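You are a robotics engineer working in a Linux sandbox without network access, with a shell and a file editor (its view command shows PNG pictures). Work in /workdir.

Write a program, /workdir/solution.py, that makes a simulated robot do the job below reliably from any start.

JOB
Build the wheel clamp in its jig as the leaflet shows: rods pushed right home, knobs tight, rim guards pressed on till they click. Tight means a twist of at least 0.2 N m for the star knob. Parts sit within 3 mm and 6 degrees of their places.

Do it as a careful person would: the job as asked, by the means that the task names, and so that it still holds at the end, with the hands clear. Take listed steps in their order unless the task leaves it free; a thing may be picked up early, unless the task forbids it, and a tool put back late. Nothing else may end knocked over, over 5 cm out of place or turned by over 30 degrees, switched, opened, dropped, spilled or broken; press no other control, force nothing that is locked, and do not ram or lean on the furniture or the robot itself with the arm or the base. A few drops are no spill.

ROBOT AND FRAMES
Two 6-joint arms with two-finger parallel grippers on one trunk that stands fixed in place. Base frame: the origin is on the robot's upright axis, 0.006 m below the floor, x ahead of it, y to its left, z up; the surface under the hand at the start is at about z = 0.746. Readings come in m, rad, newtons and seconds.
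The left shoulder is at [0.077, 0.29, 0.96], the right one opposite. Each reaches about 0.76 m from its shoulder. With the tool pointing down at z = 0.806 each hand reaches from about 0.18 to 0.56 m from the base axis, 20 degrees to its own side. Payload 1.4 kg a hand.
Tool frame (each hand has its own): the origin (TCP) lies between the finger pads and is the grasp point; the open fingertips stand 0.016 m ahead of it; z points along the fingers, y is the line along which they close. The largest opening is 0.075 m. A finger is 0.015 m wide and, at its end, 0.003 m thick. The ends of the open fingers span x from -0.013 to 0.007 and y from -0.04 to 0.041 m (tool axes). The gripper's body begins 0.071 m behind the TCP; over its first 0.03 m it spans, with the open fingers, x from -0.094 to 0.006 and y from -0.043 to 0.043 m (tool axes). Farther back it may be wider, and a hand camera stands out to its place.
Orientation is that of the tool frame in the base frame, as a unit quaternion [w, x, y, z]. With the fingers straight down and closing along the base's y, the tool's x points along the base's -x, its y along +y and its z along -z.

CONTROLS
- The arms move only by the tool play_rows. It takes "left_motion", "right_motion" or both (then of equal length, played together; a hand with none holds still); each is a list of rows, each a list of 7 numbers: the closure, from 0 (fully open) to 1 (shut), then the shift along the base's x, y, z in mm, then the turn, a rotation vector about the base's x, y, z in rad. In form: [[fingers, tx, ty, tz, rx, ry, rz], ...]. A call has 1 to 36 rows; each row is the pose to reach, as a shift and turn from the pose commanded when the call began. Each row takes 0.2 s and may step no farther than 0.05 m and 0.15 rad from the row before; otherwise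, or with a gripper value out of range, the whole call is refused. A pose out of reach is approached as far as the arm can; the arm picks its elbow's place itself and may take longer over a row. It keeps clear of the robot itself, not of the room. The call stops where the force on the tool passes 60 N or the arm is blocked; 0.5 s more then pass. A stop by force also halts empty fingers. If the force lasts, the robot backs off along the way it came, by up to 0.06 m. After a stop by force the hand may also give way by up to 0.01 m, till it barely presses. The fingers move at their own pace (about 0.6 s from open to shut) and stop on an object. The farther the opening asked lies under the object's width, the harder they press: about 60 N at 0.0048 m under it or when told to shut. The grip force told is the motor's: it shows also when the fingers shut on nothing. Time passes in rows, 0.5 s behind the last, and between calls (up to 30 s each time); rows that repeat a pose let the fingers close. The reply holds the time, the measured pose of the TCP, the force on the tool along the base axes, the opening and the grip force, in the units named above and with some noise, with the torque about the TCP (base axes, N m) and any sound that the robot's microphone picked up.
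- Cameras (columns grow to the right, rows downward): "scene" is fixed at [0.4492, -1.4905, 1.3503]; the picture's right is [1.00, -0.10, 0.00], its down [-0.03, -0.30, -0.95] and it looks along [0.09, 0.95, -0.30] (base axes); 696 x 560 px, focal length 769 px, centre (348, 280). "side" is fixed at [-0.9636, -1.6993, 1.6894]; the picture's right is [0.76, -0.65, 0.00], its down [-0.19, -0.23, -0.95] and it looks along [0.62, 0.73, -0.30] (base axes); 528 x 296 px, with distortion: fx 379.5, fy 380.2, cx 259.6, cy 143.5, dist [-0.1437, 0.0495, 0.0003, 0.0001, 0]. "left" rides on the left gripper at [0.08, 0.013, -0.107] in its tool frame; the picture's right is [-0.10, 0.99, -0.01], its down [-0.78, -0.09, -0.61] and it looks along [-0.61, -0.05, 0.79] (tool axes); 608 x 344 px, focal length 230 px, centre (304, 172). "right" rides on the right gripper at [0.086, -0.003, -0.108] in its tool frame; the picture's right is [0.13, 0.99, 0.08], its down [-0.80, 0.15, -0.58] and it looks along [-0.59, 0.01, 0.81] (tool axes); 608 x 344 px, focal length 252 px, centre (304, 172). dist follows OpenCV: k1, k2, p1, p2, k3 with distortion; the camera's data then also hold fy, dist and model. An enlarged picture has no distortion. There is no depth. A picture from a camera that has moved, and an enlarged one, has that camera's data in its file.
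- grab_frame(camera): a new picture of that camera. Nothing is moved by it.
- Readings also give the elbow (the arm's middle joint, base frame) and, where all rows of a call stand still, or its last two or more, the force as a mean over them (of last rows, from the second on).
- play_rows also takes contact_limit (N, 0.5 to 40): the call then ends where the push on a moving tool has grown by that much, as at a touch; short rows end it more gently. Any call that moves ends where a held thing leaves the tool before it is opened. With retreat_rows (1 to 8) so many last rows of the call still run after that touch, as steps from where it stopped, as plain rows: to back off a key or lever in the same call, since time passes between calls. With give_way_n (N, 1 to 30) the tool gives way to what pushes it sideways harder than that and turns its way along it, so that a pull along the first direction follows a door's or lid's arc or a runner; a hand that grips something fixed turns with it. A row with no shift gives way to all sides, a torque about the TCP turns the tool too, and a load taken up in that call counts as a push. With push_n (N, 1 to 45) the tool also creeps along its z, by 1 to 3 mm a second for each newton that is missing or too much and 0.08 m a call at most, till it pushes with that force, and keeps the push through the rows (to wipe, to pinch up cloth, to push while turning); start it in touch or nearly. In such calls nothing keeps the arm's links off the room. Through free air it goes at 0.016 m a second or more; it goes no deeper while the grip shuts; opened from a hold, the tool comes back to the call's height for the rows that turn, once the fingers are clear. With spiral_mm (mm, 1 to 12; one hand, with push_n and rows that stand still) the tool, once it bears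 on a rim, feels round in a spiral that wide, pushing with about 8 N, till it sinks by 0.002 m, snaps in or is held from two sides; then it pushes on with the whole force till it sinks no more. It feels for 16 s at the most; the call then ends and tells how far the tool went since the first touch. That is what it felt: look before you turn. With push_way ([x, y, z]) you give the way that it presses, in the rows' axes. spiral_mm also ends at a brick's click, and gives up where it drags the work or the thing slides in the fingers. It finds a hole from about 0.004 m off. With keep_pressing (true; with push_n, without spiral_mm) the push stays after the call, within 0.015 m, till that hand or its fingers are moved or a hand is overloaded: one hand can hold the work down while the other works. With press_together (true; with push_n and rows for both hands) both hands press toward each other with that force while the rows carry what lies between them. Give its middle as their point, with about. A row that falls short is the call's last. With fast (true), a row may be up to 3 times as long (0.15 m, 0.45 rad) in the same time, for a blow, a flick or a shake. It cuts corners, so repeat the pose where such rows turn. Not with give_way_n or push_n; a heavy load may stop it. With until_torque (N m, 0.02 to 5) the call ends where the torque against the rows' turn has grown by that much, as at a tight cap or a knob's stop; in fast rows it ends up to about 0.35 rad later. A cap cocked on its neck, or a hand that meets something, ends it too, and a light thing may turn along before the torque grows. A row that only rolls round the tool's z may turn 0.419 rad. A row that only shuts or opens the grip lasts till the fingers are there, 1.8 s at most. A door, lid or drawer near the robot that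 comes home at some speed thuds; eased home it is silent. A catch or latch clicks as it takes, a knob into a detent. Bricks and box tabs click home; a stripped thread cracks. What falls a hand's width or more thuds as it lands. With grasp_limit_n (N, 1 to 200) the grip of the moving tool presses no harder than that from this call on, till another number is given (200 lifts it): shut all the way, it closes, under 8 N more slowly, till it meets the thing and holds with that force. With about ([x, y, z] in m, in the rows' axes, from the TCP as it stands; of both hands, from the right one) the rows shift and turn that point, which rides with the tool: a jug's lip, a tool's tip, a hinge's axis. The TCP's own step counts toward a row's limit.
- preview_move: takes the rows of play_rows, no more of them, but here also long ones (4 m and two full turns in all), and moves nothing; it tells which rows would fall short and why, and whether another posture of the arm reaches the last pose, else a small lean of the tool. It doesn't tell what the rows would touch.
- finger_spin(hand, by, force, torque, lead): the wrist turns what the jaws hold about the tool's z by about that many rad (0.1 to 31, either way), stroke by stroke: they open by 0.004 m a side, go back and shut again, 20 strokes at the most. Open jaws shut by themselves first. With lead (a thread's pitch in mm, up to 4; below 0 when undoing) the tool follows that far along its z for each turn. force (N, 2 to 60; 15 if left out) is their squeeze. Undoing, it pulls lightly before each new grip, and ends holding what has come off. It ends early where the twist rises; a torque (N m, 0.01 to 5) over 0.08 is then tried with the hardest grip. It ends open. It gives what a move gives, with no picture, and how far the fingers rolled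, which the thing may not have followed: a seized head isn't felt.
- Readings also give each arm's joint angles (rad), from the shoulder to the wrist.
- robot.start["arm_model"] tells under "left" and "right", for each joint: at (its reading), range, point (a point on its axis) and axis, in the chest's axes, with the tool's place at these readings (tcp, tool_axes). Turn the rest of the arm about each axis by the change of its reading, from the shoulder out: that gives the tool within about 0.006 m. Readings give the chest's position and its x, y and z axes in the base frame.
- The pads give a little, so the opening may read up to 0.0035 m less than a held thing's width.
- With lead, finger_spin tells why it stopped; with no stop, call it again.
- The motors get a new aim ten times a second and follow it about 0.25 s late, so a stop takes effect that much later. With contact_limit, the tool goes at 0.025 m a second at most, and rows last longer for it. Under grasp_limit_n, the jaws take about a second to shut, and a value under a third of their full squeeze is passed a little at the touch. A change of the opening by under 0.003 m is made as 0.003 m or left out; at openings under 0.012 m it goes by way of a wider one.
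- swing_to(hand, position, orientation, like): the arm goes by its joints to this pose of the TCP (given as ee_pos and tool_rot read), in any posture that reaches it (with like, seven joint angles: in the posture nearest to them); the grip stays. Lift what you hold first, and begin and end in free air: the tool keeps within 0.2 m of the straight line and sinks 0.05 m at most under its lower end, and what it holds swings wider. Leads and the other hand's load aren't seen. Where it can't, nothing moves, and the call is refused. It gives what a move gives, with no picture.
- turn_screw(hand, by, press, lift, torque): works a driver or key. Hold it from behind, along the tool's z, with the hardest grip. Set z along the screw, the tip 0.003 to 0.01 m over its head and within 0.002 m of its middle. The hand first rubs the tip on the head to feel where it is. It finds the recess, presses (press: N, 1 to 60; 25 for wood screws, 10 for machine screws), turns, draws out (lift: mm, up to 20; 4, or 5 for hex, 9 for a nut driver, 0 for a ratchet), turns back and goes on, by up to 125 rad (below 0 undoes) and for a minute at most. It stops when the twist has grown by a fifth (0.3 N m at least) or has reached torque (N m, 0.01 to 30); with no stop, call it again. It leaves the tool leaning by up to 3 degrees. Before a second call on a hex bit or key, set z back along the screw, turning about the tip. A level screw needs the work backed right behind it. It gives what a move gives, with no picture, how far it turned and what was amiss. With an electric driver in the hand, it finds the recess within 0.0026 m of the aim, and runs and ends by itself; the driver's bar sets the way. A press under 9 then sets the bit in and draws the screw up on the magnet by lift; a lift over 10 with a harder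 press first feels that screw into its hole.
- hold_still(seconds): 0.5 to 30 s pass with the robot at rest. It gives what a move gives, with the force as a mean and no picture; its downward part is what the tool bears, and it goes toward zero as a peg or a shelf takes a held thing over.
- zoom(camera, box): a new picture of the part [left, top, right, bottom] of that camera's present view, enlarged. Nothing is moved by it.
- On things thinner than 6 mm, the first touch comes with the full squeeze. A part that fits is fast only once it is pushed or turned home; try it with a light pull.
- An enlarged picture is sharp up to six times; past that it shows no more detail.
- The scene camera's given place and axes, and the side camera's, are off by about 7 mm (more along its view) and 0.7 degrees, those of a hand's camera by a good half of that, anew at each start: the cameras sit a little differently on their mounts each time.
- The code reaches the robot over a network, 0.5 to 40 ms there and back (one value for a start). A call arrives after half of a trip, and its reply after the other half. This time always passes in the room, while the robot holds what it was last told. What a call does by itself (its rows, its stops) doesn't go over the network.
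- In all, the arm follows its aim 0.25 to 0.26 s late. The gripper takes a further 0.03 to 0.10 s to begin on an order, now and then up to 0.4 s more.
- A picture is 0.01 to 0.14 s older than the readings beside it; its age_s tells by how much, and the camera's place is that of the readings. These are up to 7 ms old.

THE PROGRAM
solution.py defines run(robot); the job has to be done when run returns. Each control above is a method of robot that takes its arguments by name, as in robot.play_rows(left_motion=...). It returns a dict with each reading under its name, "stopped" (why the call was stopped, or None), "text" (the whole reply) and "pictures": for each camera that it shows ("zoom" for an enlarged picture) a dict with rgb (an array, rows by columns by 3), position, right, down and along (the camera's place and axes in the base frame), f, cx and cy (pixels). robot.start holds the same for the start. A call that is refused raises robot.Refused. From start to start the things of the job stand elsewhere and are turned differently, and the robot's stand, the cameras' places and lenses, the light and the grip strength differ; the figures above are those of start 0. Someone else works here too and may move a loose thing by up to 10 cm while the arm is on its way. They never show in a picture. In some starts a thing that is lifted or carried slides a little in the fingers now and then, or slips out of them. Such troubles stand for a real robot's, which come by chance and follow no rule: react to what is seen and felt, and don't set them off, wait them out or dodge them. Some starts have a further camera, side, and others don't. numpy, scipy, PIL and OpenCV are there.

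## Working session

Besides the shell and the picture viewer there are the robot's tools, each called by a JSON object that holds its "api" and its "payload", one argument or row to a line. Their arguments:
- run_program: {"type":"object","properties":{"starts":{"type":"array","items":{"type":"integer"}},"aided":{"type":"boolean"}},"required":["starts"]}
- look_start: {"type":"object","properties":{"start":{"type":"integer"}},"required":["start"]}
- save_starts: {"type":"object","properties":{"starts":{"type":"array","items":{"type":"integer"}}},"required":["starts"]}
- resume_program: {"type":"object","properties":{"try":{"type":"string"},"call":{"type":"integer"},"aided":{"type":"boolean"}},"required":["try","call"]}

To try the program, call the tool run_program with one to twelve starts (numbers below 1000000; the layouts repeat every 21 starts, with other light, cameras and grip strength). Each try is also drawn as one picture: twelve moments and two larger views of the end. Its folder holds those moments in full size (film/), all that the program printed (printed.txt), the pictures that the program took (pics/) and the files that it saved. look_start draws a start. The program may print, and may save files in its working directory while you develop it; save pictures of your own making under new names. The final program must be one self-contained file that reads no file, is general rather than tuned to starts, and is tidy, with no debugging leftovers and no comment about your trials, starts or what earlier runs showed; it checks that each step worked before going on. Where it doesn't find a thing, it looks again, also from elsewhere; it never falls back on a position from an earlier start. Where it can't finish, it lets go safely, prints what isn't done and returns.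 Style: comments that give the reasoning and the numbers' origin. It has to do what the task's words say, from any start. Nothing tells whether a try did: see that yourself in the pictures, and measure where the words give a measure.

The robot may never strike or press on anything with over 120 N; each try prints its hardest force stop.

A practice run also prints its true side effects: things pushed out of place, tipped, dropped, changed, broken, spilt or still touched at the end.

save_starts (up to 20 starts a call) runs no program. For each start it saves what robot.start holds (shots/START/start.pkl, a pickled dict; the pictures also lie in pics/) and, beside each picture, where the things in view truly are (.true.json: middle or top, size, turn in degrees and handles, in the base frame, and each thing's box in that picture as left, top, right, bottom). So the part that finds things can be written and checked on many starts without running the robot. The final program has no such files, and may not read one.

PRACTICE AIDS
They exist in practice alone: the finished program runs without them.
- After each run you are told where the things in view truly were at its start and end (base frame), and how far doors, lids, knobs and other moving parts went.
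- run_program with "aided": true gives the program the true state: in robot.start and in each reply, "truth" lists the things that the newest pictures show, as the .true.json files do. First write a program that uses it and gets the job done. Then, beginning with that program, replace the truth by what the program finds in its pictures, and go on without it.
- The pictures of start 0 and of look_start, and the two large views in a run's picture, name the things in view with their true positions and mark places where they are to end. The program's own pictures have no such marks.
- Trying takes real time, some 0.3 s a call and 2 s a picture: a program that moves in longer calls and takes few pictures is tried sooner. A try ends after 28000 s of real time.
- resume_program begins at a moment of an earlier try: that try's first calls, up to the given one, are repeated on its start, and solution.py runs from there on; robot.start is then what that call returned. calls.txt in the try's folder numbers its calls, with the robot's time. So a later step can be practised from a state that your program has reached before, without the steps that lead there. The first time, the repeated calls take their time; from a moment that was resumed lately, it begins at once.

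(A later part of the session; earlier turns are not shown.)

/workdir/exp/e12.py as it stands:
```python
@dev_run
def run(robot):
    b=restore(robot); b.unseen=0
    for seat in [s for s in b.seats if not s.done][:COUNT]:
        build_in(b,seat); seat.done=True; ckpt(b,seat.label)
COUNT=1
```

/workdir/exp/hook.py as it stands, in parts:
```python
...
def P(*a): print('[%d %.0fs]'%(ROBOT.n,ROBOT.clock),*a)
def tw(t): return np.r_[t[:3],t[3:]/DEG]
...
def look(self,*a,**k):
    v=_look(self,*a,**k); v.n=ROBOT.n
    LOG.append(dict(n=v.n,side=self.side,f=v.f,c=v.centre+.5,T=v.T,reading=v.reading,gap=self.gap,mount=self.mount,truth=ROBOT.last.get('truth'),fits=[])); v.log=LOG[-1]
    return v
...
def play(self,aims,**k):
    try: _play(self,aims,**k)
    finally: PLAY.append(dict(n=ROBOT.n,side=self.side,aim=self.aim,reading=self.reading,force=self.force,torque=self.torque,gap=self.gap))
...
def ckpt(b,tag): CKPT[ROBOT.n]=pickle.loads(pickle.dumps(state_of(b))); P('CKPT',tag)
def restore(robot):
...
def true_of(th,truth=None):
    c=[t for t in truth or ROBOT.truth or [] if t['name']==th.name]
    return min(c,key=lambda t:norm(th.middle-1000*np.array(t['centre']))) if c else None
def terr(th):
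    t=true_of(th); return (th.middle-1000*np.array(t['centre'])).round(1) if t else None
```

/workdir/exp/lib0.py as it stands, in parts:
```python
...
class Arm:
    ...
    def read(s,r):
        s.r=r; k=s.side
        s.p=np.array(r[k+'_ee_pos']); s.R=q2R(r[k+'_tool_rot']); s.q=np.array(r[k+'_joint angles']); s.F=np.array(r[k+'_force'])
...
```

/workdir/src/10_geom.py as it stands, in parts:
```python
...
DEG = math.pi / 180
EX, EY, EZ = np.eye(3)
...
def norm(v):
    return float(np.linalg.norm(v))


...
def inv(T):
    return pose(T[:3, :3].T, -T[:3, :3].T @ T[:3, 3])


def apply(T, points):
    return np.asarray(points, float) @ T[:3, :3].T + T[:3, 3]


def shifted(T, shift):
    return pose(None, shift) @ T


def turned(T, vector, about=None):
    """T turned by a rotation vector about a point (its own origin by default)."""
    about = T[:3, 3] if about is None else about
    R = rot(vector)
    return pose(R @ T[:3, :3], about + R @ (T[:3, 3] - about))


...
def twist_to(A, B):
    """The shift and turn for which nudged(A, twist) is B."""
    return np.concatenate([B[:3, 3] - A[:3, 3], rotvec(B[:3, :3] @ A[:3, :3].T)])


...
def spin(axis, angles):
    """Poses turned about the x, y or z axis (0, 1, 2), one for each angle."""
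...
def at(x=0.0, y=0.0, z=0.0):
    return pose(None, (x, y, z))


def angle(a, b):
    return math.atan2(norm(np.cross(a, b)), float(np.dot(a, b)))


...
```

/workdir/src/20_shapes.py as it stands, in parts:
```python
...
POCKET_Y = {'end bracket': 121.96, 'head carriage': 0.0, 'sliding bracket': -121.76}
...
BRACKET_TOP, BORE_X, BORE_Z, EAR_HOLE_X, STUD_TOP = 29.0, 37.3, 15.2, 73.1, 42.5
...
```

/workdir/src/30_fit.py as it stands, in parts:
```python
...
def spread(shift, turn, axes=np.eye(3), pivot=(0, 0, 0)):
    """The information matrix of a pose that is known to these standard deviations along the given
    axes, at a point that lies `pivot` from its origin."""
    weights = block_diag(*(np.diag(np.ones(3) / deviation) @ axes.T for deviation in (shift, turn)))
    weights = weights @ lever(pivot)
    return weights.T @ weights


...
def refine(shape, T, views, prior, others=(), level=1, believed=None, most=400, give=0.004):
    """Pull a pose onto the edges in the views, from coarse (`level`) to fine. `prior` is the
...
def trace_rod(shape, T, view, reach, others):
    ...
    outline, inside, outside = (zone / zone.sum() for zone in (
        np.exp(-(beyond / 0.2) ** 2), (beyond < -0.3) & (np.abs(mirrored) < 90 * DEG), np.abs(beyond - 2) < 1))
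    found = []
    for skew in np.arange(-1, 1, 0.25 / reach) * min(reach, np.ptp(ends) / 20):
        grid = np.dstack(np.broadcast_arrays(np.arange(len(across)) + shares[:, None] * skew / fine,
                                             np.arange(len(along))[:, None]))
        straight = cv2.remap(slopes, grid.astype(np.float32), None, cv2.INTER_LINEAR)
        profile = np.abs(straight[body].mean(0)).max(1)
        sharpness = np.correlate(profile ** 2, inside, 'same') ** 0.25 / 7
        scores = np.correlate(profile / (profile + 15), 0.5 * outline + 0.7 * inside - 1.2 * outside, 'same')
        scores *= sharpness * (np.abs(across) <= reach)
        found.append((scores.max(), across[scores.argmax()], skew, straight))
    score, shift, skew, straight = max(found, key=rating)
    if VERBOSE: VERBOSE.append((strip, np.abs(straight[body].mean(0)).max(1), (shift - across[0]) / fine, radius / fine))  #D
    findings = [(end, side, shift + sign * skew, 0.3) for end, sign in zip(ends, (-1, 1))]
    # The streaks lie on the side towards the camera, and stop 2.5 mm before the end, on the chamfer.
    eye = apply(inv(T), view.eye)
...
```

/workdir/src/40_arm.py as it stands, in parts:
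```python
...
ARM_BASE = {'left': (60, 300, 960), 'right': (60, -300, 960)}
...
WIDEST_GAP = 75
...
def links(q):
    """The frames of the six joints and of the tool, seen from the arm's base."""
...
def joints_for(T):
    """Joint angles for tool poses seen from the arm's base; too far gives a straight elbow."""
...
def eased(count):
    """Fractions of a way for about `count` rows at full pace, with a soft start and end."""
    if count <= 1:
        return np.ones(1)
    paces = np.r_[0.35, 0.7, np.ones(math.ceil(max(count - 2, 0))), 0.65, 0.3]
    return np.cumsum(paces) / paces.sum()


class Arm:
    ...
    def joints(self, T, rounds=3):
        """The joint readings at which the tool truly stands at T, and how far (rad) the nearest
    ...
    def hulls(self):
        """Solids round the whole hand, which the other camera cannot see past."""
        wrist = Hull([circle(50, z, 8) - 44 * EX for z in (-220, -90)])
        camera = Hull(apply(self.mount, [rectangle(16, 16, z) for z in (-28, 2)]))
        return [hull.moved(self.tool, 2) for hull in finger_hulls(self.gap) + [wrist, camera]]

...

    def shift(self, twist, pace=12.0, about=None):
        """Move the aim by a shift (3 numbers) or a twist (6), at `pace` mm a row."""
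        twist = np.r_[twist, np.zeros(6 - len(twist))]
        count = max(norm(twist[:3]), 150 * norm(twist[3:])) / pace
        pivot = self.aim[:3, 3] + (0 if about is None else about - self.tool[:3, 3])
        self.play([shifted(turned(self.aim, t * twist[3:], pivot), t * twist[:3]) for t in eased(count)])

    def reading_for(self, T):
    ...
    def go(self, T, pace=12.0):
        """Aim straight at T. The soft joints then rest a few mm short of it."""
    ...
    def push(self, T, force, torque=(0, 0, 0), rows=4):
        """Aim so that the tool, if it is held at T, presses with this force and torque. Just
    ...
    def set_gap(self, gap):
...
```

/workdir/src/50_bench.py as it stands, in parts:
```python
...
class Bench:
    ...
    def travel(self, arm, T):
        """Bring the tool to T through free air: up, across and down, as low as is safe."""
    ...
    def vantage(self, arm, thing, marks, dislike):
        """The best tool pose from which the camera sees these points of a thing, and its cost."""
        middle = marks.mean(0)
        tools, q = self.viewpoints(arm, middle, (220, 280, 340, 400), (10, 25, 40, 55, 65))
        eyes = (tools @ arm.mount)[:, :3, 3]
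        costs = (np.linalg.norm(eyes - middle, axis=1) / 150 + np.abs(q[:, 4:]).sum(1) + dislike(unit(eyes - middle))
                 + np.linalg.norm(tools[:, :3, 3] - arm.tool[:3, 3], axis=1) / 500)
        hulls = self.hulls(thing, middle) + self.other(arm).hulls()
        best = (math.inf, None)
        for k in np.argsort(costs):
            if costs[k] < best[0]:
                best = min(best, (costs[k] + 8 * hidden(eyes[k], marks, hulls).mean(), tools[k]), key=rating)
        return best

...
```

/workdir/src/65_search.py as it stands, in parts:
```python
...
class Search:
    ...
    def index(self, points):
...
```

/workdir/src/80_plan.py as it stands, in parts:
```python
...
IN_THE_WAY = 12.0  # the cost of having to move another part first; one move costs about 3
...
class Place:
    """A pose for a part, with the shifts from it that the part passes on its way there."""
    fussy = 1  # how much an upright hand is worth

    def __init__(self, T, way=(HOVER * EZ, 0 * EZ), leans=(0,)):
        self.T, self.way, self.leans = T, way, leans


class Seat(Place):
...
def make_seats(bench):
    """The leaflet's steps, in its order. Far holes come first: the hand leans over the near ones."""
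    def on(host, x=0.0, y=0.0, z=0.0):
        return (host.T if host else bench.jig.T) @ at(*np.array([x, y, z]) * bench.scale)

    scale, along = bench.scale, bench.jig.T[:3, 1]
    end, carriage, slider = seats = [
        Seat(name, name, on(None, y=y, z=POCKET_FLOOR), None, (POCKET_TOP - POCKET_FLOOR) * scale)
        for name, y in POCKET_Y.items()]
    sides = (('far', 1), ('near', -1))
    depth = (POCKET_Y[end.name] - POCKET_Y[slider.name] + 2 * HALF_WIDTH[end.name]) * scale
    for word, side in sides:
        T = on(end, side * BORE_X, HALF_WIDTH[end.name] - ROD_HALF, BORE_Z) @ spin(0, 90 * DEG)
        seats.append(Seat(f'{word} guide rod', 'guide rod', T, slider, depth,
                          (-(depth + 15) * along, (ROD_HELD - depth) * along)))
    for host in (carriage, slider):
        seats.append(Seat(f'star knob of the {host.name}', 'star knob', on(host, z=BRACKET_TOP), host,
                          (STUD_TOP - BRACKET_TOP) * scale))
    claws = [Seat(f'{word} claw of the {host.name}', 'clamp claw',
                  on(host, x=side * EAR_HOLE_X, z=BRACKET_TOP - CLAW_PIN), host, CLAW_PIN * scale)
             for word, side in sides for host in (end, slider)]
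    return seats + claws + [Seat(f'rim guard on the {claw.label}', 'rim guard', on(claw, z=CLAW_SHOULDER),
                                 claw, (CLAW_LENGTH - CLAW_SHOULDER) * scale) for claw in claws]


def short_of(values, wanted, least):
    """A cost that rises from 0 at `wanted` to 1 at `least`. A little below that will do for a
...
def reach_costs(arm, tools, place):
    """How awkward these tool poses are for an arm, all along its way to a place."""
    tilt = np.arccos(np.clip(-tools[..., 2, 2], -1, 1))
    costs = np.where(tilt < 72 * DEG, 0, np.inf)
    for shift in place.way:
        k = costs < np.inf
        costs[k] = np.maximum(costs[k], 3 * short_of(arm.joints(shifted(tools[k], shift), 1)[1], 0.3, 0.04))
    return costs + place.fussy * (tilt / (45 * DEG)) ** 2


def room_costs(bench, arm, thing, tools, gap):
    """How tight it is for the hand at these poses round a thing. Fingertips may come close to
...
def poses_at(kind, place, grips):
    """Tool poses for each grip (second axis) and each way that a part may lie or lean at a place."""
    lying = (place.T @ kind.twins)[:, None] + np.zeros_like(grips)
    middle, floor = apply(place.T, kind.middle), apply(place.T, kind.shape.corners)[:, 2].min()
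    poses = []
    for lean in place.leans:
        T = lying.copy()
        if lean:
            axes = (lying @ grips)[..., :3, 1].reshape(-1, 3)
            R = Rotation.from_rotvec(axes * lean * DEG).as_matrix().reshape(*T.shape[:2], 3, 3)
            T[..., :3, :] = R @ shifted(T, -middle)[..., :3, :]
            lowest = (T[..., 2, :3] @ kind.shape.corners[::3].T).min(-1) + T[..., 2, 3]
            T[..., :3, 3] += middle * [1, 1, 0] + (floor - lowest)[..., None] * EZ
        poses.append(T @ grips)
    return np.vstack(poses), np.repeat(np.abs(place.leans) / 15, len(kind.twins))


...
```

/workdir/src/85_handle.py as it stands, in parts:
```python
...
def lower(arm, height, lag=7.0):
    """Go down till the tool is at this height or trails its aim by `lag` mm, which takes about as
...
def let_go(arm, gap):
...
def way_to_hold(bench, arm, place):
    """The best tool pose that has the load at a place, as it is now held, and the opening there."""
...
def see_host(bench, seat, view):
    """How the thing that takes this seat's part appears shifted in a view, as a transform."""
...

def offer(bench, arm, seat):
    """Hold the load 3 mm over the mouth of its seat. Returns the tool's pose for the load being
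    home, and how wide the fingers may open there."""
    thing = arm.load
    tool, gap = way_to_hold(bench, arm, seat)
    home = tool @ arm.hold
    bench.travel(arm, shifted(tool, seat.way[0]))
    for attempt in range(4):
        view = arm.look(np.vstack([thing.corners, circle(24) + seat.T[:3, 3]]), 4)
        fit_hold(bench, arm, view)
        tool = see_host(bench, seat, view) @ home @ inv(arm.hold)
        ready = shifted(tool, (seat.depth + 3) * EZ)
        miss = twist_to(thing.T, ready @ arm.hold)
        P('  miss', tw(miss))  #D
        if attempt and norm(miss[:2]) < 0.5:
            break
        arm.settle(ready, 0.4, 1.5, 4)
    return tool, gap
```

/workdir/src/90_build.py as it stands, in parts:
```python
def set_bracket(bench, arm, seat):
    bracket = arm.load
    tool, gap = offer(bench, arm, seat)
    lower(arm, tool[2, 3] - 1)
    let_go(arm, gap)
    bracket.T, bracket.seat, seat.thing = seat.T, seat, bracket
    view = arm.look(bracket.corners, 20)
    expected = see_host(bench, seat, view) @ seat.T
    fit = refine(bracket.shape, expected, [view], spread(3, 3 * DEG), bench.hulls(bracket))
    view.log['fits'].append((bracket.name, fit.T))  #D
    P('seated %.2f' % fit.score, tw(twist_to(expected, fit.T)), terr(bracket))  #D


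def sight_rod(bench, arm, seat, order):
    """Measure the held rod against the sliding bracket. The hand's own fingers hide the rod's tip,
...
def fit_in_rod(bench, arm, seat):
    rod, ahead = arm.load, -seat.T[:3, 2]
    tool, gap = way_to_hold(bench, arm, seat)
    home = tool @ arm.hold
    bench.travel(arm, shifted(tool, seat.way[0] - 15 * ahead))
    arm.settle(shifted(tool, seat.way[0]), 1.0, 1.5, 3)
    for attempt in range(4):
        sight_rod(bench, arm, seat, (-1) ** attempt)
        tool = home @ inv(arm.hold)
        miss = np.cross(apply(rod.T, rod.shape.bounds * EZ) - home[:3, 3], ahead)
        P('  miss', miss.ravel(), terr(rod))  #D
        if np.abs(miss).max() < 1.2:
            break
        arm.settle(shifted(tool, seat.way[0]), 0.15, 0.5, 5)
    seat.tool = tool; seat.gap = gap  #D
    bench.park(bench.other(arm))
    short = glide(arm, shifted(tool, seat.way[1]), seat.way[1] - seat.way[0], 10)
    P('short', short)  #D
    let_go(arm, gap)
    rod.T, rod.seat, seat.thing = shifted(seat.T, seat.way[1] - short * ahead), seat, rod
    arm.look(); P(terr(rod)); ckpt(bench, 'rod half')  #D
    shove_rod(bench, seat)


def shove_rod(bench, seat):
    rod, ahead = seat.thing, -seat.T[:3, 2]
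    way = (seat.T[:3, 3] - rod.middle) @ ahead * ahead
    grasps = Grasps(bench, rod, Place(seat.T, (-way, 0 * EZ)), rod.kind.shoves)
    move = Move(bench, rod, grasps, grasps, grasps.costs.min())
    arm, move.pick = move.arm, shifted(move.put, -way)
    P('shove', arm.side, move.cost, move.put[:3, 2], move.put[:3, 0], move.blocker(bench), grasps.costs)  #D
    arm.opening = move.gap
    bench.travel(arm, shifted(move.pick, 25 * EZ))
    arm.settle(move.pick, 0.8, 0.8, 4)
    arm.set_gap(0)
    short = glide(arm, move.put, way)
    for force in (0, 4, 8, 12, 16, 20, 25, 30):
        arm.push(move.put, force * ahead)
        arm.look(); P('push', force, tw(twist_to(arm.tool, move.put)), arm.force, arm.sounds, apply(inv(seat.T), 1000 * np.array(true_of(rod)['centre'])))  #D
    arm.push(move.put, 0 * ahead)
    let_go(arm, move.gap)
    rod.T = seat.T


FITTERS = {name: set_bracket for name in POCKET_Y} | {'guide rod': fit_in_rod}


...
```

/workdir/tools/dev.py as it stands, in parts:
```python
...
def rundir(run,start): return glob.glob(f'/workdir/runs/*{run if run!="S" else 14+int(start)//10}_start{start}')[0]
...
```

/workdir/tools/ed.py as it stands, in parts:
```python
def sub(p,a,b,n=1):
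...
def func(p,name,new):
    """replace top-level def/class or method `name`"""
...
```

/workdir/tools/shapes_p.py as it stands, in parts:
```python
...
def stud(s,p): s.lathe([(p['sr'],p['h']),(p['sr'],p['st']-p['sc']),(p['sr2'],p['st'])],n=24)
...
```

```bash
cd /workdir && cat > tools/pl <<'E'
#!/usr/bin/env python3
# pl RUN START a b : joint aims & readings (deg) relative to first
import sys; sys.path.insert(0,'/workdir/tools')
from dev import *
a=sys.argv; PL=[p for p in pickle.load(open(rundir(a[1],a[2])+'/play.pkl','rb')) if int(a[3])<=p['n']<=int(a[4])]; side=PL[0]['side']; B=at(*ARM_BASE[side]); q0=joints_for(inv(B)@PL[0]['aim'])
for p in PL:
    if p['side']==side: print(p['n'],(joints_for(inv(B)@p['aim'])-q0)/DEG,(joints_for(inv(B)@p['reading'])-q0)/DEG,p['reading'][:3,3]-PL[0]['aim'][:3,3])
E
chmod +x tools/pl; tools/pl 021 0 25 48; tools/show 021 0 49-51
```

```text
25 [0. 0. 0. 0. 0. 0.] [-0.05  0.57  0.32  0.28  1.34 -0.24] [-4.07 -4.51 -7.97]
26 [ 0.08 -0.14 -0.34  0.53  0.09 -0.06] [ 0.05  0.48 -0.19  0.89  1.34 -0.31] [-3.97 -3.61 -4.97]
27 [ 0.09 -0.23 -0.24  0.56  0.17 -0.06] [ 0.03  0.46 -0.22  0.92  1.34 -0.32] [-3.97 -3.71 -4.77]
28 [ 0.1  -0.31 -0.12  0.56  0.26 -0.06] [ 0.14  0.24  0.11  0.9   1.44 -0.22] [-4.87 -3.01 -4.37]
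29 [ 0.03 -0.2  -0.26  0.57  0.26 -0.13] [ 0.07  0.33 -0.23  1.21  1.52 -0.3 ] [-4.77 -3.91 -3.87]
34 [-0.16 -0.29  0.12  0.21  0.07 -0.22] [-0.14  0.17  0.28  0.95  1.42 -0.34] [-5.57 -5.61 -4.67]
35 [-0.17 -0.25  0.08  0.07 -0.04 -0.28] [-0.14  0.17  0.26  0.97  1.42 -0.34] [-5.57 -5.61 -4.57]
36 [-0.19 -0.2   0.06 -0.09 -0.16 -0.34] [-0.07  0.52 -0.81  1.44  1.5  -0.27] [-3.27 -5.11 -2.77]
37 [-0.27 -0.43  0.88 -0.61 -0.33 -0.45] [-0.31  0.26  0.5   0.5   1.03 -0.8 ] [-5.27 -6.11 -6.07]
38 [-0.14 -0.47  0.69 -0.4  -0.12 -0.14] [-0.15 -0.02  1.24  0.04  1.05 -0.64] [-6.27 -4.71 -6.97]
43 [-0.   -0.78  0.48  0.06  0.43  0.54] [-0.06 -0.25  0.99  0.35  1.44  0.06] [-5.17 -4.91 -3.97]
44 [ 0.06 -0.89  0.46  0.3   0.66  0.67] [-0.05  0.03  0.27  0.95  1.45 -0.  ] [-4.97 -4.81 -3.37]
45 [ 0.12 -1.23  1.02  0.06  0.88  0.84] [ 0.07 -0.33  0.53  1.12  1.73  0.26] [-5.87 -4.51 -1.67]
46 [ 0.09 -1.29  1.37 -0.32  0.88  0.82] [ 0.07 -0.31  0.58  1.05  1.73  0.26] [-5.87 -4.51 -2.07]
47 [ 0.05 -1.35  1.68 -0.65  0.87  0.8 ] [ 0.18 -0.53  1.17  0.76  2.02  0.59] [-6.77 -4.31 -2.97]
```

View /workdir/v/a.png

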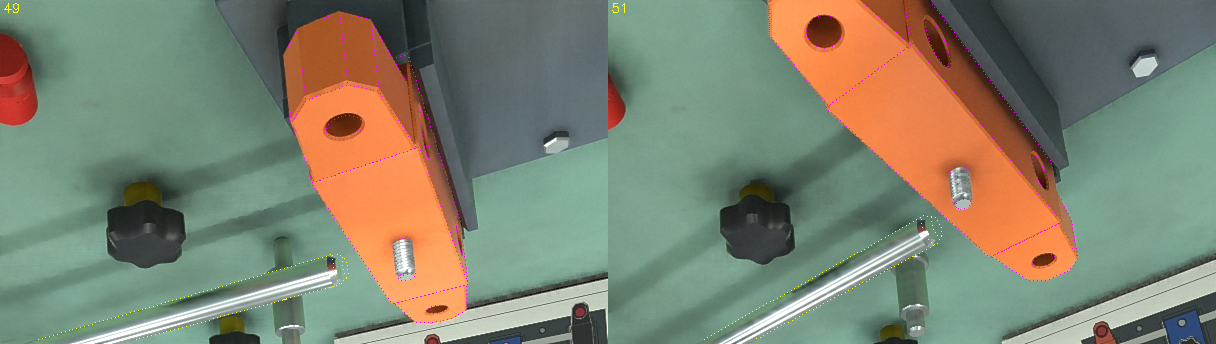

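```bash
cd /workdir && python3 - <<'E'
import sys; sys.path.insert(0,'tools')
from ed import *
func('40_','settle','''
    def settle(self, T, within=1.0, rise=1.5, tries=3, point=(0, 0, 0), square=1.2 * DEG):
        """Correct the aim till the tool is at T, and with it a point that rides on it: `within` mm
        sideways and `rise` mm in height. Each move errs anew by some 0.5 mm, so later ones count less."""
        wanted = self.reading_for(T) @ at(*point)
        for attempt in range(tries):
            miss = twist_to(self.reading @ at(*point), wanted)
            if norm(miss[3:]) < square:
                if norm(miss[:2]) < within and abs(miss[2]) < rise:
                    return
                miss[3:] /= 3
            self.shift(miss * (0.95 if attempt == 0 or norm(miss[:3]) > 3 else 0.65), about=apply(self.tool, point))
''')
sub('50_',"(10, 25, 40, 55, 65))","(10, 25, 40, 55, 65), (-75, 0, 75))")
sub('40_','''    def shift(self, twist, pace=12.0, about=None):''','''    def shift(self, twist, pace=12.0, about=None, **options):''')
sub('40_',"for t in eased(count)])","for t in eased(count)], **options)")
sub('90_','''    arm.settle(shifted(tool, seat.way[0]), 1.0, 1.5, 3)
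    for attempt in range(4):
        sight_rod(bench, arm, seat, (-1) ** attempt)
        tool = home @ inv(arm.hold)
        miss = np.cross(apply(rod.T, rod.shape.bounds * EZ) - home[:3, 3], ahead)
        P('  miss', miss.ravel(), terr(rod))  #D
        if np.abs(miss).max() < 1.2:
            break
        arm.settle(shifted(tool, seat.way[0]), 0.15, 0.5, 5)
    seat.tool = tool; seat.gap = gap  #D
''','''    arm.settle(shifted(tool, seat.way[0]), 2, 2)
    for attempt in range(3):
        sight_rod(bench, arm, seat, (-1) ** attempt)
        tool = home @ inv(arm.hold)
        miss = np.cross(apply(rod.T, rod.shape.bounds * EZ) - home[:3, 3], ahead)
        P('  miss', miss.ravel(), terr(rod))  #D
        tip = apply(inv(tool) @ seat.T, rod.shape.bounds[0] * EZ)
        arm.settle(shifted(tool, seat.way[0]), 1.0, 0.8, 8, tip, 0.6 * DEG)
        if np.abs(miss).max() < 4:
            break
''')
s=open('src/90_build.py').read()
i=s.index("    for force in (0, 4"); j=s.index("    let_go(arm, move.gap)")
s=s[:i]+'''    arm.push(move.put, 18 * ahead, rows=8)
    P('push', tw(twist_to(arm.tool, move.put)), arm.force)  #D
    arm.push(move.put, 4 * ahead)
'''+s[j:]
s=s.replace('''FITTERS = {name: set_bracket for name in POCKET_Y} | {'guide rod': fit_in_rod}
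''','''def strokes(bench, arm, knob, tools, gap):
    """For each tool pose on the knob, by how many steps of 15 degrees the hand can turn it on."""
    poses = np.array([[turned(tool, -k * 15 * DEG * EZ, knob.middle) for tool in tools] for k in range(13)])
    good = arm.joints(poses, 2)[1] > 0.06
    good[good] = room_costs(bench, arm, knob, poses[good], gap) < IN_THE_WAY
    return good.cumprod(0).sum(0) - 1


def screw_on(bench, arm, seat):
    knob = arm.load
    knob.T = shifted(seat.T, seat.depth * EZ)
    tools = knob.T @ spin(2, np.arange(24) * 15 * DEG) @ inv(arm.hold)
    counts = strokes(bench, arm, knob, tools, 48)
    P(counts)
    tool, gap = offer(bench, arm, seat, shifted(tools[counts.argmax()], -seat.depth * EZ))
    lower(arm, tool[2, 3], 5)
    def tell():
        t = true_of(knob); P('   z %.2f' % (knob.T[2, 3] - seat.T[2, 3]), (knob.T - seat.T)[:2, 3], tw(twist_to(arm.aim, arm.reading)), arm.force, arm.torque, '%.1f' % arm.gap, arm.sounds, t['centre'], t['yaw'], t['tilt'])
    arm.look(knob.corners, 15); tell()
    for k in range(counts.max()):
        arm.shift(np.r_[0, 0, -0.05, 0, 0, -15 * DEG], about=knob.middle)
        if k % 2: arm.look(knob.corners, 15)
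        tell()
    arm.load = None; knob.seat = seat; seat.thing = knob
    arm.set_gap(48)
    arm.look(knob.corners, 15); tell()


FITTERS = {name: set_bracket for name in POCKET_Y} | {'guide rod': fit_in_rod, 'star knob': screw_on}
''')
open('src/90_build.py','w').write(s)
sub('85_','def offer(bench, arm, seat):','def offer(bench, arm, seat, tool=None):')
sub('85_','''    tool, gap = way_to_hold(bench, arm, seat)
    home''','''    tool, gap = way_to_hold(bench, arm, seat) if tool is None else (tool, 0)
    home''')
E
sed -i 's/^COUNT=.*/COUNT=2/' exp/e12.py; python3 tools/build.py exp/hook.py exp/e12.py 021:0:108
```

```text
2269 lines
```

{"api": "resume_program", "payload": {
  "try": "021_start0",
  "call": 382,
  "aided": true
}}

```text
start 0: the program ran to its end; ended at 538 s after 0 calls; force stops 0; side effects: none; picture: runs/022_start0/film.png
truly, at the start (base frame, m): end bracket middle [0.624, 0.329, 0.761], turned 100.0 degrees; head carriage middle [0.361, 0.375, 0.767], turned -129.0 degrees; sliding bracket middle [0.468, 0.47, 0.767], turned 1.0 degrees; guide rod middle [0.321, 0.015, 0.752], turned -178.0 degrees; guide rod middle [0.424, 0.062, 0.752], turned -175.0 degrees; clamp claw middle [0.492, -0.306, 0.776], turned -147.0 degrees; clamp claw middle [0.569, -0.329, 0.776], turned 156.0 degrees; clamp claw middle [0.707, -0.271, 0.776], turned 81.0 degrees; clamp claw middle [0.638, -0.112, 0.776], turned 62.0 degrees; star knob middle [0.568, -0.154, 0.76], turned -154.0 degrees; star knob middle [0.721, -0.175, 0.76], turned -150.0 degrees; rim guard middle [0.479, -0.156, 0.755], turned 150.0 degrees; rim guard middle [0.325, -0.253, 0.755], turned -50.0 degrees; rim guard middle [0.422, -0.455, 0.755],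 turned 158.0 degrees; rim guard middle [0.407, -0.4, 0.762], turned 31.0 degrees
truly, at the end (base frame, m): end bracket middle [0.534, 0.201, 0.792], turned -86.0 degrees; head carriage middle [0.542, 0.079, 0.799], turned -86.0 degrees; sliding bracket middle [0.55, -0.041, 0.799], turned -86.0 degrees; guide rod middle [0.321, 0.015, 0.752], turned -178.0 degrees; guide rod middle [0.58, 0.061, 0.791], turned 4.0 degrees; clamp claw middle [0.492, -0.306, 0.776], turned -147.0 degrees; clamp claw middle [0.569, -0.329, 0.776], turned 156.0 degrees; clamp claw middle [0.707, -0.271, 0.776], turned 81.0 degrees; clamp claw middle [0.638, -0.112, 0.776], turned 62.0 degrees; star knob middle [0.568, -0.154, 0.76], turned -153.0 degrees; star knob middle [0.721, -0.175, 0.76], turned -150.0 degrees; rim guard middle [0.479, -0.156, 0.755], turned 150.0 degrees; rim guard middle [0.325, -0.253, 0.755], turned -50.0 degrees; rim guard middle [0.422, -0.455, 0.755], turned 158.0 degrees; rim guard middle [0.407, -0.4, 0.762], turned 31.0 degrees; leaflet middle [0.869, 0.093, 0.878], turned -88.0 degrees
```

```bash
cd /workdir; tools/pr 022 0 100 220 | grep -v glide
```

```text
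Traceback (most recent call last):
  File "solution.py", line 2228, in run
    try: body(ROBOT)
         ~~~~^^^^^^^
  File "solution.py", line 2266, in run
    build_in(b,seat); seat.done=True; ckpt(b,seat.label)
    ~~~~~~~~^^^^^^^^
  File "solution.py", line 2195, in build_in
    return FITTERS[seat.name](bench, bring(bench, seat), seat)
                                     ~~~~~^^^^^^^^^^^^^
  File "solution.py", line 2022, in bring
    move = plan(bench, [thing for thing in bench.things if thing.loose and thing.name == seat.name], seat)
  File "solution.py", line 1903, in plan
    raise Trouble(f'no grip serves to move a {kind.name}')
<run_path>.Trouble: no grip serves to move a guide rod
[0 0s] end; cpu 0
```

```bash
cd /workdir && cat > /tmp/b.py <<'E'
import sys; sys.path.insert(0,'/workdir/tools')
from dev import *
p=rundir('021',0)+'/ckpt.pkl'; C=pickle.load(open(p,'rb')); c=C[108]
c['things']=[(n,at(320.5,18,c['table']+6.4)@spin(2,92*DEG)@spin(1,90*DEG) if n=='guide rod' and k is None else T,k) for n,T,k in c['things']]
pickle.dump(C,open(p,'wb'))
E
python3 /tmp/b.py; python3 tools/build.py exp/hook.py exp/e12.py 021:0:108
```

```text
2269 lines
```

{"api": "resume_program", "payload": {
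  "try": "021_start0",
  "call": 382,
  "aided": true
}}

```text
start 0: the program ran to its end; ended at 662 s after 82 calls; force stops 0; side effects: wc knob0 is still touched; picture: runs/023_start0/film.png
truly, at the start (base frame, m): end bracket middle [0.624, 0.329, 0.761], turned 100.0 degrees; head carriage middle [0.361, 0.375, 0.767], turned -129.0 degrees; sliding bracket middle [0.468, 0.47, 0.767], turned 1.0 degrees; guide rod middle [0.321, 0.015, 0.752], turned -178.0 degrees; guide rod middle [0.424, 0.062, 0.752], turned -175.0 degrees; clamp claw middle [0.492, -0.306, 0.776], turned -147.0 degrees; clamp claw middle [0.569, -0.329, 0.776], turned 156.0 degrees; clamp claw middle [0.707, -0.271, 0.776], turned 81.0 degrees; clamp claw middle [0.638, -0.112, 0.776], turned 62.0 degrees; star knob middle [0.568, -0.154, 0.76], turned -154.0 degrees; star knob middle [0.721, -0.175, 0.76], turned -150.0 degrees; rim guard middle [0.479, -0.156, 0.755], turned 150.0 degrees; rim guard middle [0.325, -0.253, 0.755], turned -50.0 degrees; rim guard middle [0.422, -0.455, 0.755], turned 158.0 degrees; rim guard middle [0.407, -0.4, 0.762], turned 31.0 degrees
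truly, at the end (base frame, m): end bracket middle [0.534, 0.201, 0.792], turned -86.0 degrees; head carriage middle [0.542, 0.079, 0.799], turned -86.0 degrees; sliding bracket middle [0.55, -0.041, 0.799], turned -86.0 degrees; guide rod middle [0.506, 0.056, 0.791], turned 4.0 degrees; guide rod middle [0.58, 0.061, 0.791], turned 4.0 degrees; clamp claw middle [0.492, -0.306, 0.776], turned -147.0 degrees; clamp claw middle [0.569, -0.329, 0.776], turned 156.0 degrees; clamp claw middle [0.707, -0.271, 0.776], turned 81.0 degrees; clamp claw middle [0.638, -0.112, 0.776], turned 62.0 degrees; star knob middle [0.567, -0.154, 0.795], turned -154.0 degrees; star knob middle [0.721, -0.175, 0.76], turned -150.0 degrees; rim guard middle [0.479, -0.156, 0.755], turned 150.0 degrees; rim guard middle [0.325, -0.253, 0.755], turned -50.0 degrees; rim guard middle [0.422, -0.455, 0.755], turned 158.0 degrees; rim guard middle [0.407, -0.4, 0.762], turned 31.0 degrees; leaflet middle [0.869, 0.093, 0.878], turned -88.0 degrees
```

```bash
cd /workdir; tools/pr 023 0 100 220 | grep -v glide
```

```text
[0 0s] move guide rod [320.  18. 751.] right 0/0 to near guide rod
[3 546s]   locate 0.39 0 [   2.76    0.12   -0.01    6.76 -179.87   -0.  ] dz 0.0
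[3 546s] move guide rod [323.  18. 751.] right 0/0 to near guide rod
[5 547s]   locate 0.42 0 [-0.02 -0.    0.   -0.    0.   -0.1 ] dz 0.0
[9 550s]   locate 0.39 0 [-0.22 -0.01  0.   -0.    0.   -0.  ] dz 0.0
[13 553s]   locate 0.40 0 [0.58 0.02 0.   0.   0.   0.  ] dz -0.0
[24 572s]   host 0.67 318 [ 1.56  2.02  1.8  -0.1  -0.07 -0.02]
[26 578s]   host 0.47 315 [-0.89  1.5   1.92 -0.47  0.57  0.06]
[26 578s]   rod 0.72 2 [-0.7   0.79 -0.92  1.14  0.09 -0.24] [array([-0.11,  0.31,  0.94]), array([-0.9 ,  0.13,  0.42])]
[26 578s]   miss [ 5.12  0.35 -0.28 -3.44 -0.24 -0.64] [ 1.5  4.9 -1. ]
[30 580s]   host 0.47 315 [-0.94  1.51  1.92 -0.48  0.58  0.07]
[32 586s]   host 0.65 320 [ 2.96  4.53  1.5  -0.15 -0.05  0.24]
[32 586s]   rod 0.69 2 [-0.44  1.44 -0.76  0.29  0.02  0.03] [array([-0.9 ,  0.13,  0.42]), array([-0.12,  0.29,  0.95])]
[32 586s]   miss [ 2.36  0.16 -0.85  0.65  0.04 -0.03] [ 1.4  6.  -1.7]
[52 616s] short 3.118482584510205
[55 619s] [1.9 6.6 0.8]
[55 619s] CKPT rod half
[55 619s] shove right 2.218973018043966 [-0.04  0.64 -0.77] [ 0.05 -0.76 -0.64] None [[6.34 3.58 2.83 2.44 2.22 3.32 5.21  inf 4.01 2.78 2.44 2.83 3.35 4.31]
 [ inf  inf  inf  inf  inf  inf  inf  inf  inf  inf  inf  inf  inf  inf]]
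[68 644s] push [  1.28 -10.75  -4.07  -2.5   -0.16  -0.9 ] [  2.  -14.6  -1.1]
[71 648s] CKPT near guide rod
[71 648s] move star knob [ 569. -153.  759.] right 40/40 to star knob of the head carriage
[73 654s]   locate 0.54 288 [ 0.35  2.24  0.   -0.   -0.    0.92] dz -0.9
[76 656s]   locate 0.56 287 [-0.94  0.37  0.   -0.   -0.    0.05] dz -0.5
[79 658s]   locate 0.56 286 [ 0.16 -0.35  0.    0.    0.    0.01] dz -0.4
[82 662s]   hold 0.59 219 [-0.25  0.02  1.06 -0.12 -0.31 -0.39] gap 29.7
[82 662s] [ 0  1  2  3  4  5 -1 -1 -1 -1 -1 -1 -1 -1 -1 -1 -1 -1 -1 -1 -1 -1 -1 -1]
Traceback (most recent call last):
  File "solution.py", line 2228, in run
    try: body(ROBOT)
         ~~~~^^^^^^^
  File "solution.py", line 2266, in run
    build_in(b,seat); seat.done=True; ckpt(b,seat.label)
    ~~~~~~~~^^^^^^^^
  File "solution.py", line 2195, in build_in
    return FITTERS[seat.name](bench, bring(bench, seat), seat)
           ~~~~~~~~~~~~~~~~~~^^^^^^^^^^^^^^^^^^^^^^^^^^^^^^^^^
  File "solution.py", line 2175, in screw_on
    tool, gap = offer(bench, arm, seat, shifted(tools[counts.argmax()], -seat.depth * EZ))
                ~~~~~^^^^^^^^^^^^^^^^^^^^^^^^^^^^^^^^^^^^^^^^^^^^^^^^^^^^^^^^^^^^^^^^^^^^^
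  File "solution.py", line 2054, in offer
    bench.travel(arm, shifted(tool, seat.way[0]))
    ~~~~~~~~~~~~^^^^^^^^^^^^^^^^^^^^^^^^^^^^^^^^^
  File "solution.py", line 1123, in travel
    first, last = joints_for(inv(arm.base) @ np.array([arm.aim, arm.reading_for(T)]))
                                                                ~~~~~~~~~~~~~~~^^^
  File "solution.py", line 997, in reading_for
    raise Trouble(f'out of the {self.side} arm\'s reach')
<run_path>.Trouble: out of the right arm's reach
[82 662s] end; cpu 1
```

```bash
cd /workdir && python3 - <<'E'
import sys; sys.path.insert(0,'tools')
from ed import *
sub('80_',"    fussy = 1  # how much an upright hand is worth\n","    fussy = 1  # how much an upright hand is worth\n    swing = 0  # how far the hand must be able to turn the part clockwise there\n")
sub('80_',"""                          (STUD_TOP - BRACKET_TOP) * scale))
""","""                          (STUD_TOP - BRACKET_TOP) * scale))
        seats[-1].swing = 60 * DEG
""")
sub('80_','''    for shift in place.way:
        k = costs < np.inf
        costs[k] = np.maximum(costs[k], 3 * short_of(arm.joints(shifted(tools[k], shift), 1)[1], 0.3, 0.04))
''','''    for shift, swing in itertools.product(place.way, {0, place.swing}):
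        k = costs < np.inf
        passed = turned(at(*shift), -swing * EZ, place.T[:3, 3]) @ tools[k]
        costs[k] = np.maximum(costs[k], 3 * short_of(arm.joints(passed, 1)[1], 0.3, 0.04))
''')
sub('80_',"    lying = (place.T @ kind.twins)[:, None]","    twins = spin(2, np.arange(0, 360, 10) * DEG) if place.swing else kind.twins\n    lying = (place.T @ twins)[:, None]")
sub('80_',"/ 15, len(kind.twins))","/ 15, len(twins))")
sub('85_','def offer(bench, arm, seat, tool=None):','def offer(bench, arm, seat):')
sub('85_',' if tool is None else (tool, 0)','')
sub('90_','''    knob.T = shifted(seat.T, seat.depth * EZ)
    tools = knob.T @ spin(2, np.arange(24) * 15 * DEG) @ inv(arm.hold)
    counts = strokes(bench, arm, knob, tools, 48)
    P(counts)
    tool, gap = offer(bench, arm, seat, shifted(tools[counts.argmax()], -seat.depth * EZ))
''','''    tool, gap = offer(bench, arm, seat)
    ckpt(bench, 'offered')
    counts = strokes(bench, arm, knob, arm.tool[None], 48)
''')
sub('90_',"arm.settle(shifted(tool, seat.way[0]), 2, 2)","arm.settle(shifted(tool, seat.way[0]), 2, 2, square=0.6 * DEG)")
sub('30_',"** 0.25 / 7","** 0.25 / 6")
E
sed -i 's/^COUNT=.*/COUNT=1/' exp/e12.py; python3 tools/build.py exp/hook.py exp/e12.py 023:0:71
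```

```text
2271 lines
```

{"api": "resume_program", "payload": {
  "try": "023_start0",
  "call": 453,
  "aided": true
}}

```text
start 0: the program ran to its end; ended at 691 s after 41 calls; force stops 0; side effects: none; picture: runs/024_start0/film.png
truly, at the start (base frame, m): end bracket middle [0.624, 0.329, 0.761], turned 100.0 degrees; head carriage middle [0.361, 0.375, 0.767], turned -129.0 degrees; sliding bracket middle [0.468, 0.47, 0.767], turned 1.0 degrees; guide rod middle [0.321, 0.015, 0.752], turned -178.0 degrees; guide rod middle [0.424, 0.062, 0.752], turned -175.0 degrees; clamp claw middle [0.492, -0.306, 0.776], turned -147.0 degrees; clamp claw middle [0.569, -0.329, 0.776], turned 156.0 degrees; clamp claw middle [0.707, -0.271, 0.776], turned 81.0 degrees; clamp claw middle [0.638, -0.112, 0.776], turned 62.0 degrees; star knob middle [0.568, -0.154, 0.76], turned -154.0 degrees; star knob middle [0.721, -0.175, 0.76], turned -150.0 degrees; rim guard middle [0.479, -0.156, 0.755], turned 150.0 degrees; rim guard middle [0.325, -0.253, 0.755], turned -50.0 degrees; rim guard middle [0.422, -0.455, 0.755], turned 158.0 degrees; rim guard middle [0.407, -0.4, 0.762], turned 31.0 degrees
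truly, at the end (base frame, m): end bracket middle [0.534, 0.201, 0.792], turned -86.0 degrees; head carriage middle [0.542, 0.079, 0.799], turned -86.0 degrees; sliding bracket middle [0.55, -0.041, 0.799], turned -86.0 degrees; guide rod middle [0.506, 0.056, 0.791], turned 4.0 degrees; guide rod middle [0.581, 0.061, 0.791], turned 4.0 degrees; clamp claw middle [0.492, -0.306, 0.776], turned -147.0 degrees; clamp claw middle [0.569, -0.329, 0.776], turned 156.0 degrees; clamp claw middle [0.707, -0.271, 0.776], turned 81.0 degrees; clamp claw middle [0.638, -0.112, 0.776], turned 62.0 degrees; star knob middle [0.542, 0.079, 0.828], turned 174.0 degrees; star knob middle [0.721, -0.175, 0.76], turned -150.0 degrees; rim guard middle [0.479, -0.156, 0.755], turned 150.0 degrees; rim guard middle [0.325, -0.253, 0.755], turned -50.0 degrees; rim guard middle [0.422, -0.455, 0.755], turned 158.0 degrees; rim guard middle [0.407, -0.4, 0.762], turned 31.0 degrees; leaflet middle [0.869, 0.093, 0.878], turned -88.0 degrees
```

```bash
cd /workdir; tools/pr 024 0 100 220 | grep -v glide
```

```text
[0 0s] move star knob [ 569. -153.  759.] right 40/40 to star knob of the head carriage
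[2 653s]   locate 0.54 308 [0.18 3.09 0.   0.   0.   0.86] dz -1.1
[6 656s]   locate 0.53 313 [-0.37 -0.06  0.    0.   -0.   -0.2 ] dz -0.7
[9 659s]   locate 0.55 318 [ 0.09  0.12  0.    0.    0.   -0.16] dz -0.7
[12 662s]   hold 0.54 253 [-1.6   0.05 -0.87 -1.31 -0.05 -1.27] gap 33.0
[15 669s]   hold 0.43 257 [ 1.74  0.08 -3.42  0.9  -3.3   0.18] gap 33.0
[15 669s]   host 0.55 375 [-1.59  1.38  1.18  0.72  0.31  0.35]
[15 669s]   miss [ -1.68   3.17 -13.85  -2.24   2.45   0.9 ]
[18 672s]   hold 0.57 252 [-1.2  -0.06  2.95 -0.81  3.35 -0.1 ] gap 33.0
[18 672s]   host 0.54 365 [-1.48  1.26  1.65  0.76  0.32  0.41]
[18 672s]   miss [-0.86 -1.77  1.61  2.73 -1.68 -0.17]
[22 674s]   hold 0.55 253 [-0.04  0.02  0.08 -0.17 -0.01 -0.07] gap 33.0
[22 674s]   host 0.57 372 [-1.02  0.91  2.2   0.85  0.28  0.33]
[22 674s]   miss [ 0.63 -0.24  0.91  0.81 -0.34 -0.3 ]
[25 675s]   hold 0.53 253 [-0.34 -0.04  0.43  0.01 -0.03 -0.13] gap 33.0
[25 675s]   host 0.55 380 [ 0.11 -0.46  1.85  0.83  0.26  0.16]
[25 675s]   miss [ 0.95 -1.74 -1.18  0.2   0.03 -0.51]
[29 678s] CKPT offered
[29 678s]     lower above 17.0 behind -0.7 [ 5.3  3.9 -0.4] [ 0.69 -0.72]
[30 680s]     lower above 10.0 behind -0.5 [ 3.4  2.3 -0.9] [-0.01 -0.02]
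[31 681s]     lower above 6.2 behind 2.7 [4.  3.5 5.3] [-0.31  0.28]
[32 682s]     lower above 5.3 behind 5.5 [-0.2 -0.7  8. ] [-0.21  0.18]
[33 682s]    z 7.13 [-0.5   0.72] [ 0.14  0.16  5.27 -0.15 -0.05 -0.07] [-0.2 -0.7  8. ] [-0.24  0.04 -0.04] 33.0 [] [0.542, 0.079, 0.828] -127.0 0
[34 684s]    z 6.64 [-0.9   2.34] [-0.89  1.05  5.75  0.4  -0.28  1.02] [-5. -4.  6.] [-0.06  0.07  0.04] 33.0 [] [0.542, 0.079, 0.828] -127.0 0
[36 686s]    z 6.44 [-0.84  1.74] [-1.26 -0.15  6.12  0.06 -0.26  0.63] [-8.5 -5.9  8.5] [ 0.09 -0.13  0.09] 32.8 [] [0.542, 0.079, 0.828] -156.0 0
[37 687s]    z 6.31 [0.1  0.61] [-1.73 -1.44  6.85 -0.3   0.13  0.01] [-8.8 -7.7  7.9] [ 0.36 -0.14  0.04] 32.8 [] [0.542, 0.079, 0.828] -156.0 0
[39 689s]    z 5.79 [0.64 0.  ] [-2.82 -2.46  6.72 -0.34  0.29 -0.15] [-9.4 -8.4  9.5] [0.49 0.01 0.05] 32.8 [] [0.542, 0.079, 0.828] 174.0 0
[41 690s]    z 5.79 [0.64 0.  ] [-0.12 -1.02  2.79  0.04 -0.09 -0.21] [-1.6 -0.4  0.7] [-0.04  0.05 -0.03] 47.7 [] [0.542, 0.079, 0.828] 174.0 0
[41 690s] CKPT star knob of the head carriage
[41 690s] end; cpu 1
```

```bash
cd /workdir && tools/show 024 0 15,22,33,41
```

```text
(no output)
```

View /workdir/v/a.png

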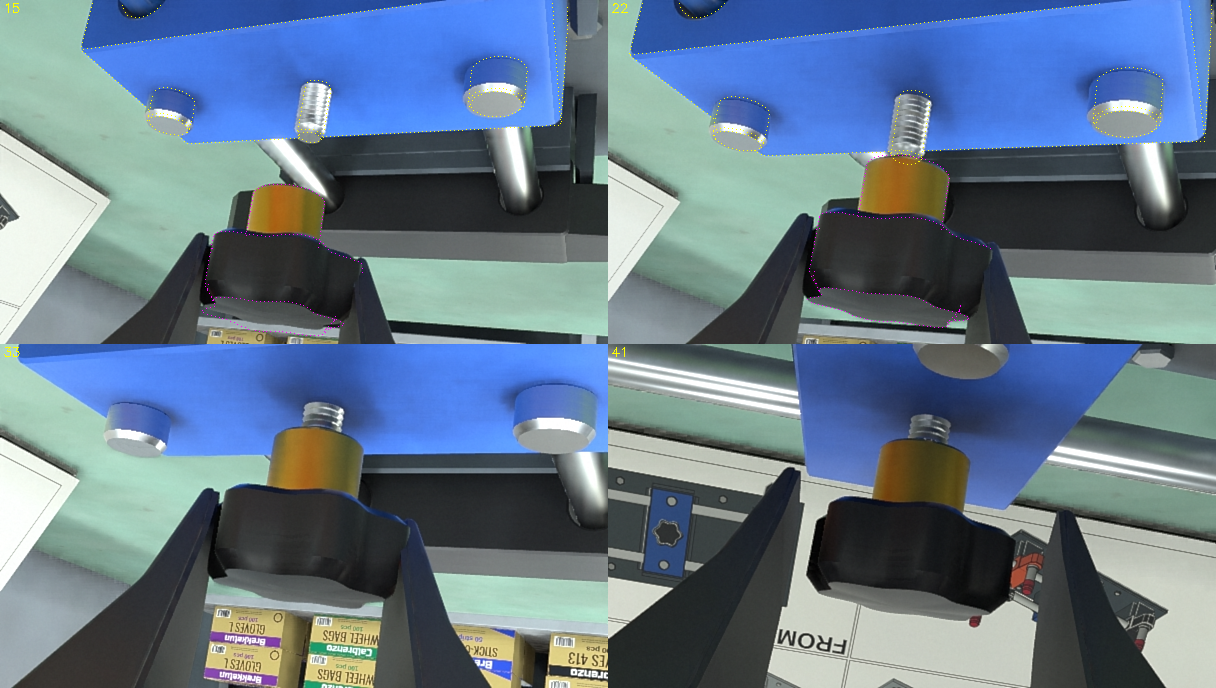

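```bash
cd /workdir && python3 - <<'E'
import sys; sys.path.insert(0,'tools')
from ed import *
func('40_','follow','''
    def follow(self, path, pace=1.0):
        """Move through closely spaced joint readings, at `pace` times 28 mm or 0.1 rad a row."""
        aims = self.base @ links(path)[6]
        steps = [twist_to(a, b) for a, b in zip(aims, aims[1:])]
        rows = np.cumsum([0] + [max(norm(s[:3]) / 28, norm(s[3:]) / 0.1, joint / 0.1, 1e-6) / pace
                                for s, joint in zip(steps, np.abs(np.diff(path, axis=0)).max(1))])
        path = np.column_stack([np.interp(eased(rows[-1]) * rows[-1], rows, q) for q in path.T])
        self.play(self.base @ links(path)[6])
''')
func('40_','set_gap','''
    def set_gap(self, gap, squeeze=200):
        """Open or shut the fingers; they press with at most `squeeze` N."""
        self.opening = min(gap, WIDEST_GAP)
        self.play([self.aim], grasp_limit_n=squeeze)
''')
func('90_','strokes','''
def best_stroke(bench, seat):
    """The longest clockwise stroke that a hand can make on a knob: the arm and its tool poses.
    An upright hand seldom reaches that far, so a leaning one swings round the stud."""
    knob, strokes = seat.thing, []
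    grips = [G for G in knob.kind.grips.poses if G[1, 1] > 0.999 and G[0, 2] > -0.01]
    for arm, grip in itertools.product(bench.arms, grips):
        tools = seat.T @ spin(2, -np.arange(72) * 5 * DEG) @ grip
        good = np.minimum(arm.joints(tools)[1], arm.joints(shifted(tools, 8 * EZ))[1]) > 0.1
        good[good] = room_costs(bench, arm, knob, tools[good], KNOB_GAP) < 2.5
        for first in np.flatnonzero(good & ~np.roll(good, 1)):
            count = np.roll(good, -first).argmin()
            spare = max(count - 37, 0) // 2
            strokes.append((min(count, 37) - grip[0, 2], arm, np.roll(tools, -first, 0)[spare:count - spare]))
    P([(round(s[0]), s[1].side[0]) for s in strokes])  #D
    return max(strokes, key=rating)[1:]
''')
sub('90_',"def best_stroke","KNOB_GAP = 48\n\n\ndef best_stroke")
open('exp/e13.py','w').write('''@dev_run
def run(robot):
    b=restore(robot); seat=b.seats[5]; knob=seat.thing
    arm,tools=best_stroke(b,seat); P(arm.side,len(tools),angle(tools[0,:3,2],-EZ)/DEG)
    def tell(fit=True):
        v=arm.look(knob.corners,15); t=true_of(knob); h=0
        if fit:
            M=see_host(b,seat,v); T0=M@seat.T@at(z=height)
            f=max((refine(knob.shape,T0@spin(2,a*DEG),[v],spread((.3,.3,2),np.array([.3,.3,10])*DEG),b.hulls(knob),2) for a in range(0,60,12)),key=lambda f:f.score); h=(inv(M)@f.T)[2,3]-seat.T[2,3]; v.log['fits'].append((knob.name,f.T))
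        P('   h %.2f'%h, tw(twist_to(arm.aim, arm.reading)), arm.force, arm.torque, '%.2f'%(arm.torque+np.cross(arm.tool[:3,3]-seat.T[:3,3],arm.force)/1000)[2],'%.1f' % arm.gap, arm.sounds, t['centre'], t['yaw'], t['tilt']); return h
    height=7; b.arms[0].shift(15*EZ); b.travel(arm,shifted(tools[0],20*EZ)); arm.go(shifted(tools[0],height*EZ))
    for k in range(40):
        height=tell()
        if height<0.7: break
        q=arm.joints(shifted(tools,height*EZ))[0]
        arm.set_gap(0,15); arm.follow(q,1.4); tell(False); arm.set_gap(KNOB_GAP); arm.follow(q[::-1],1.4)
    ckpt(b,'down')
''')
E
python3 tools/build.py exp/hook.py exp/e13.py 024:0:41
```

```text
2295 lines
```

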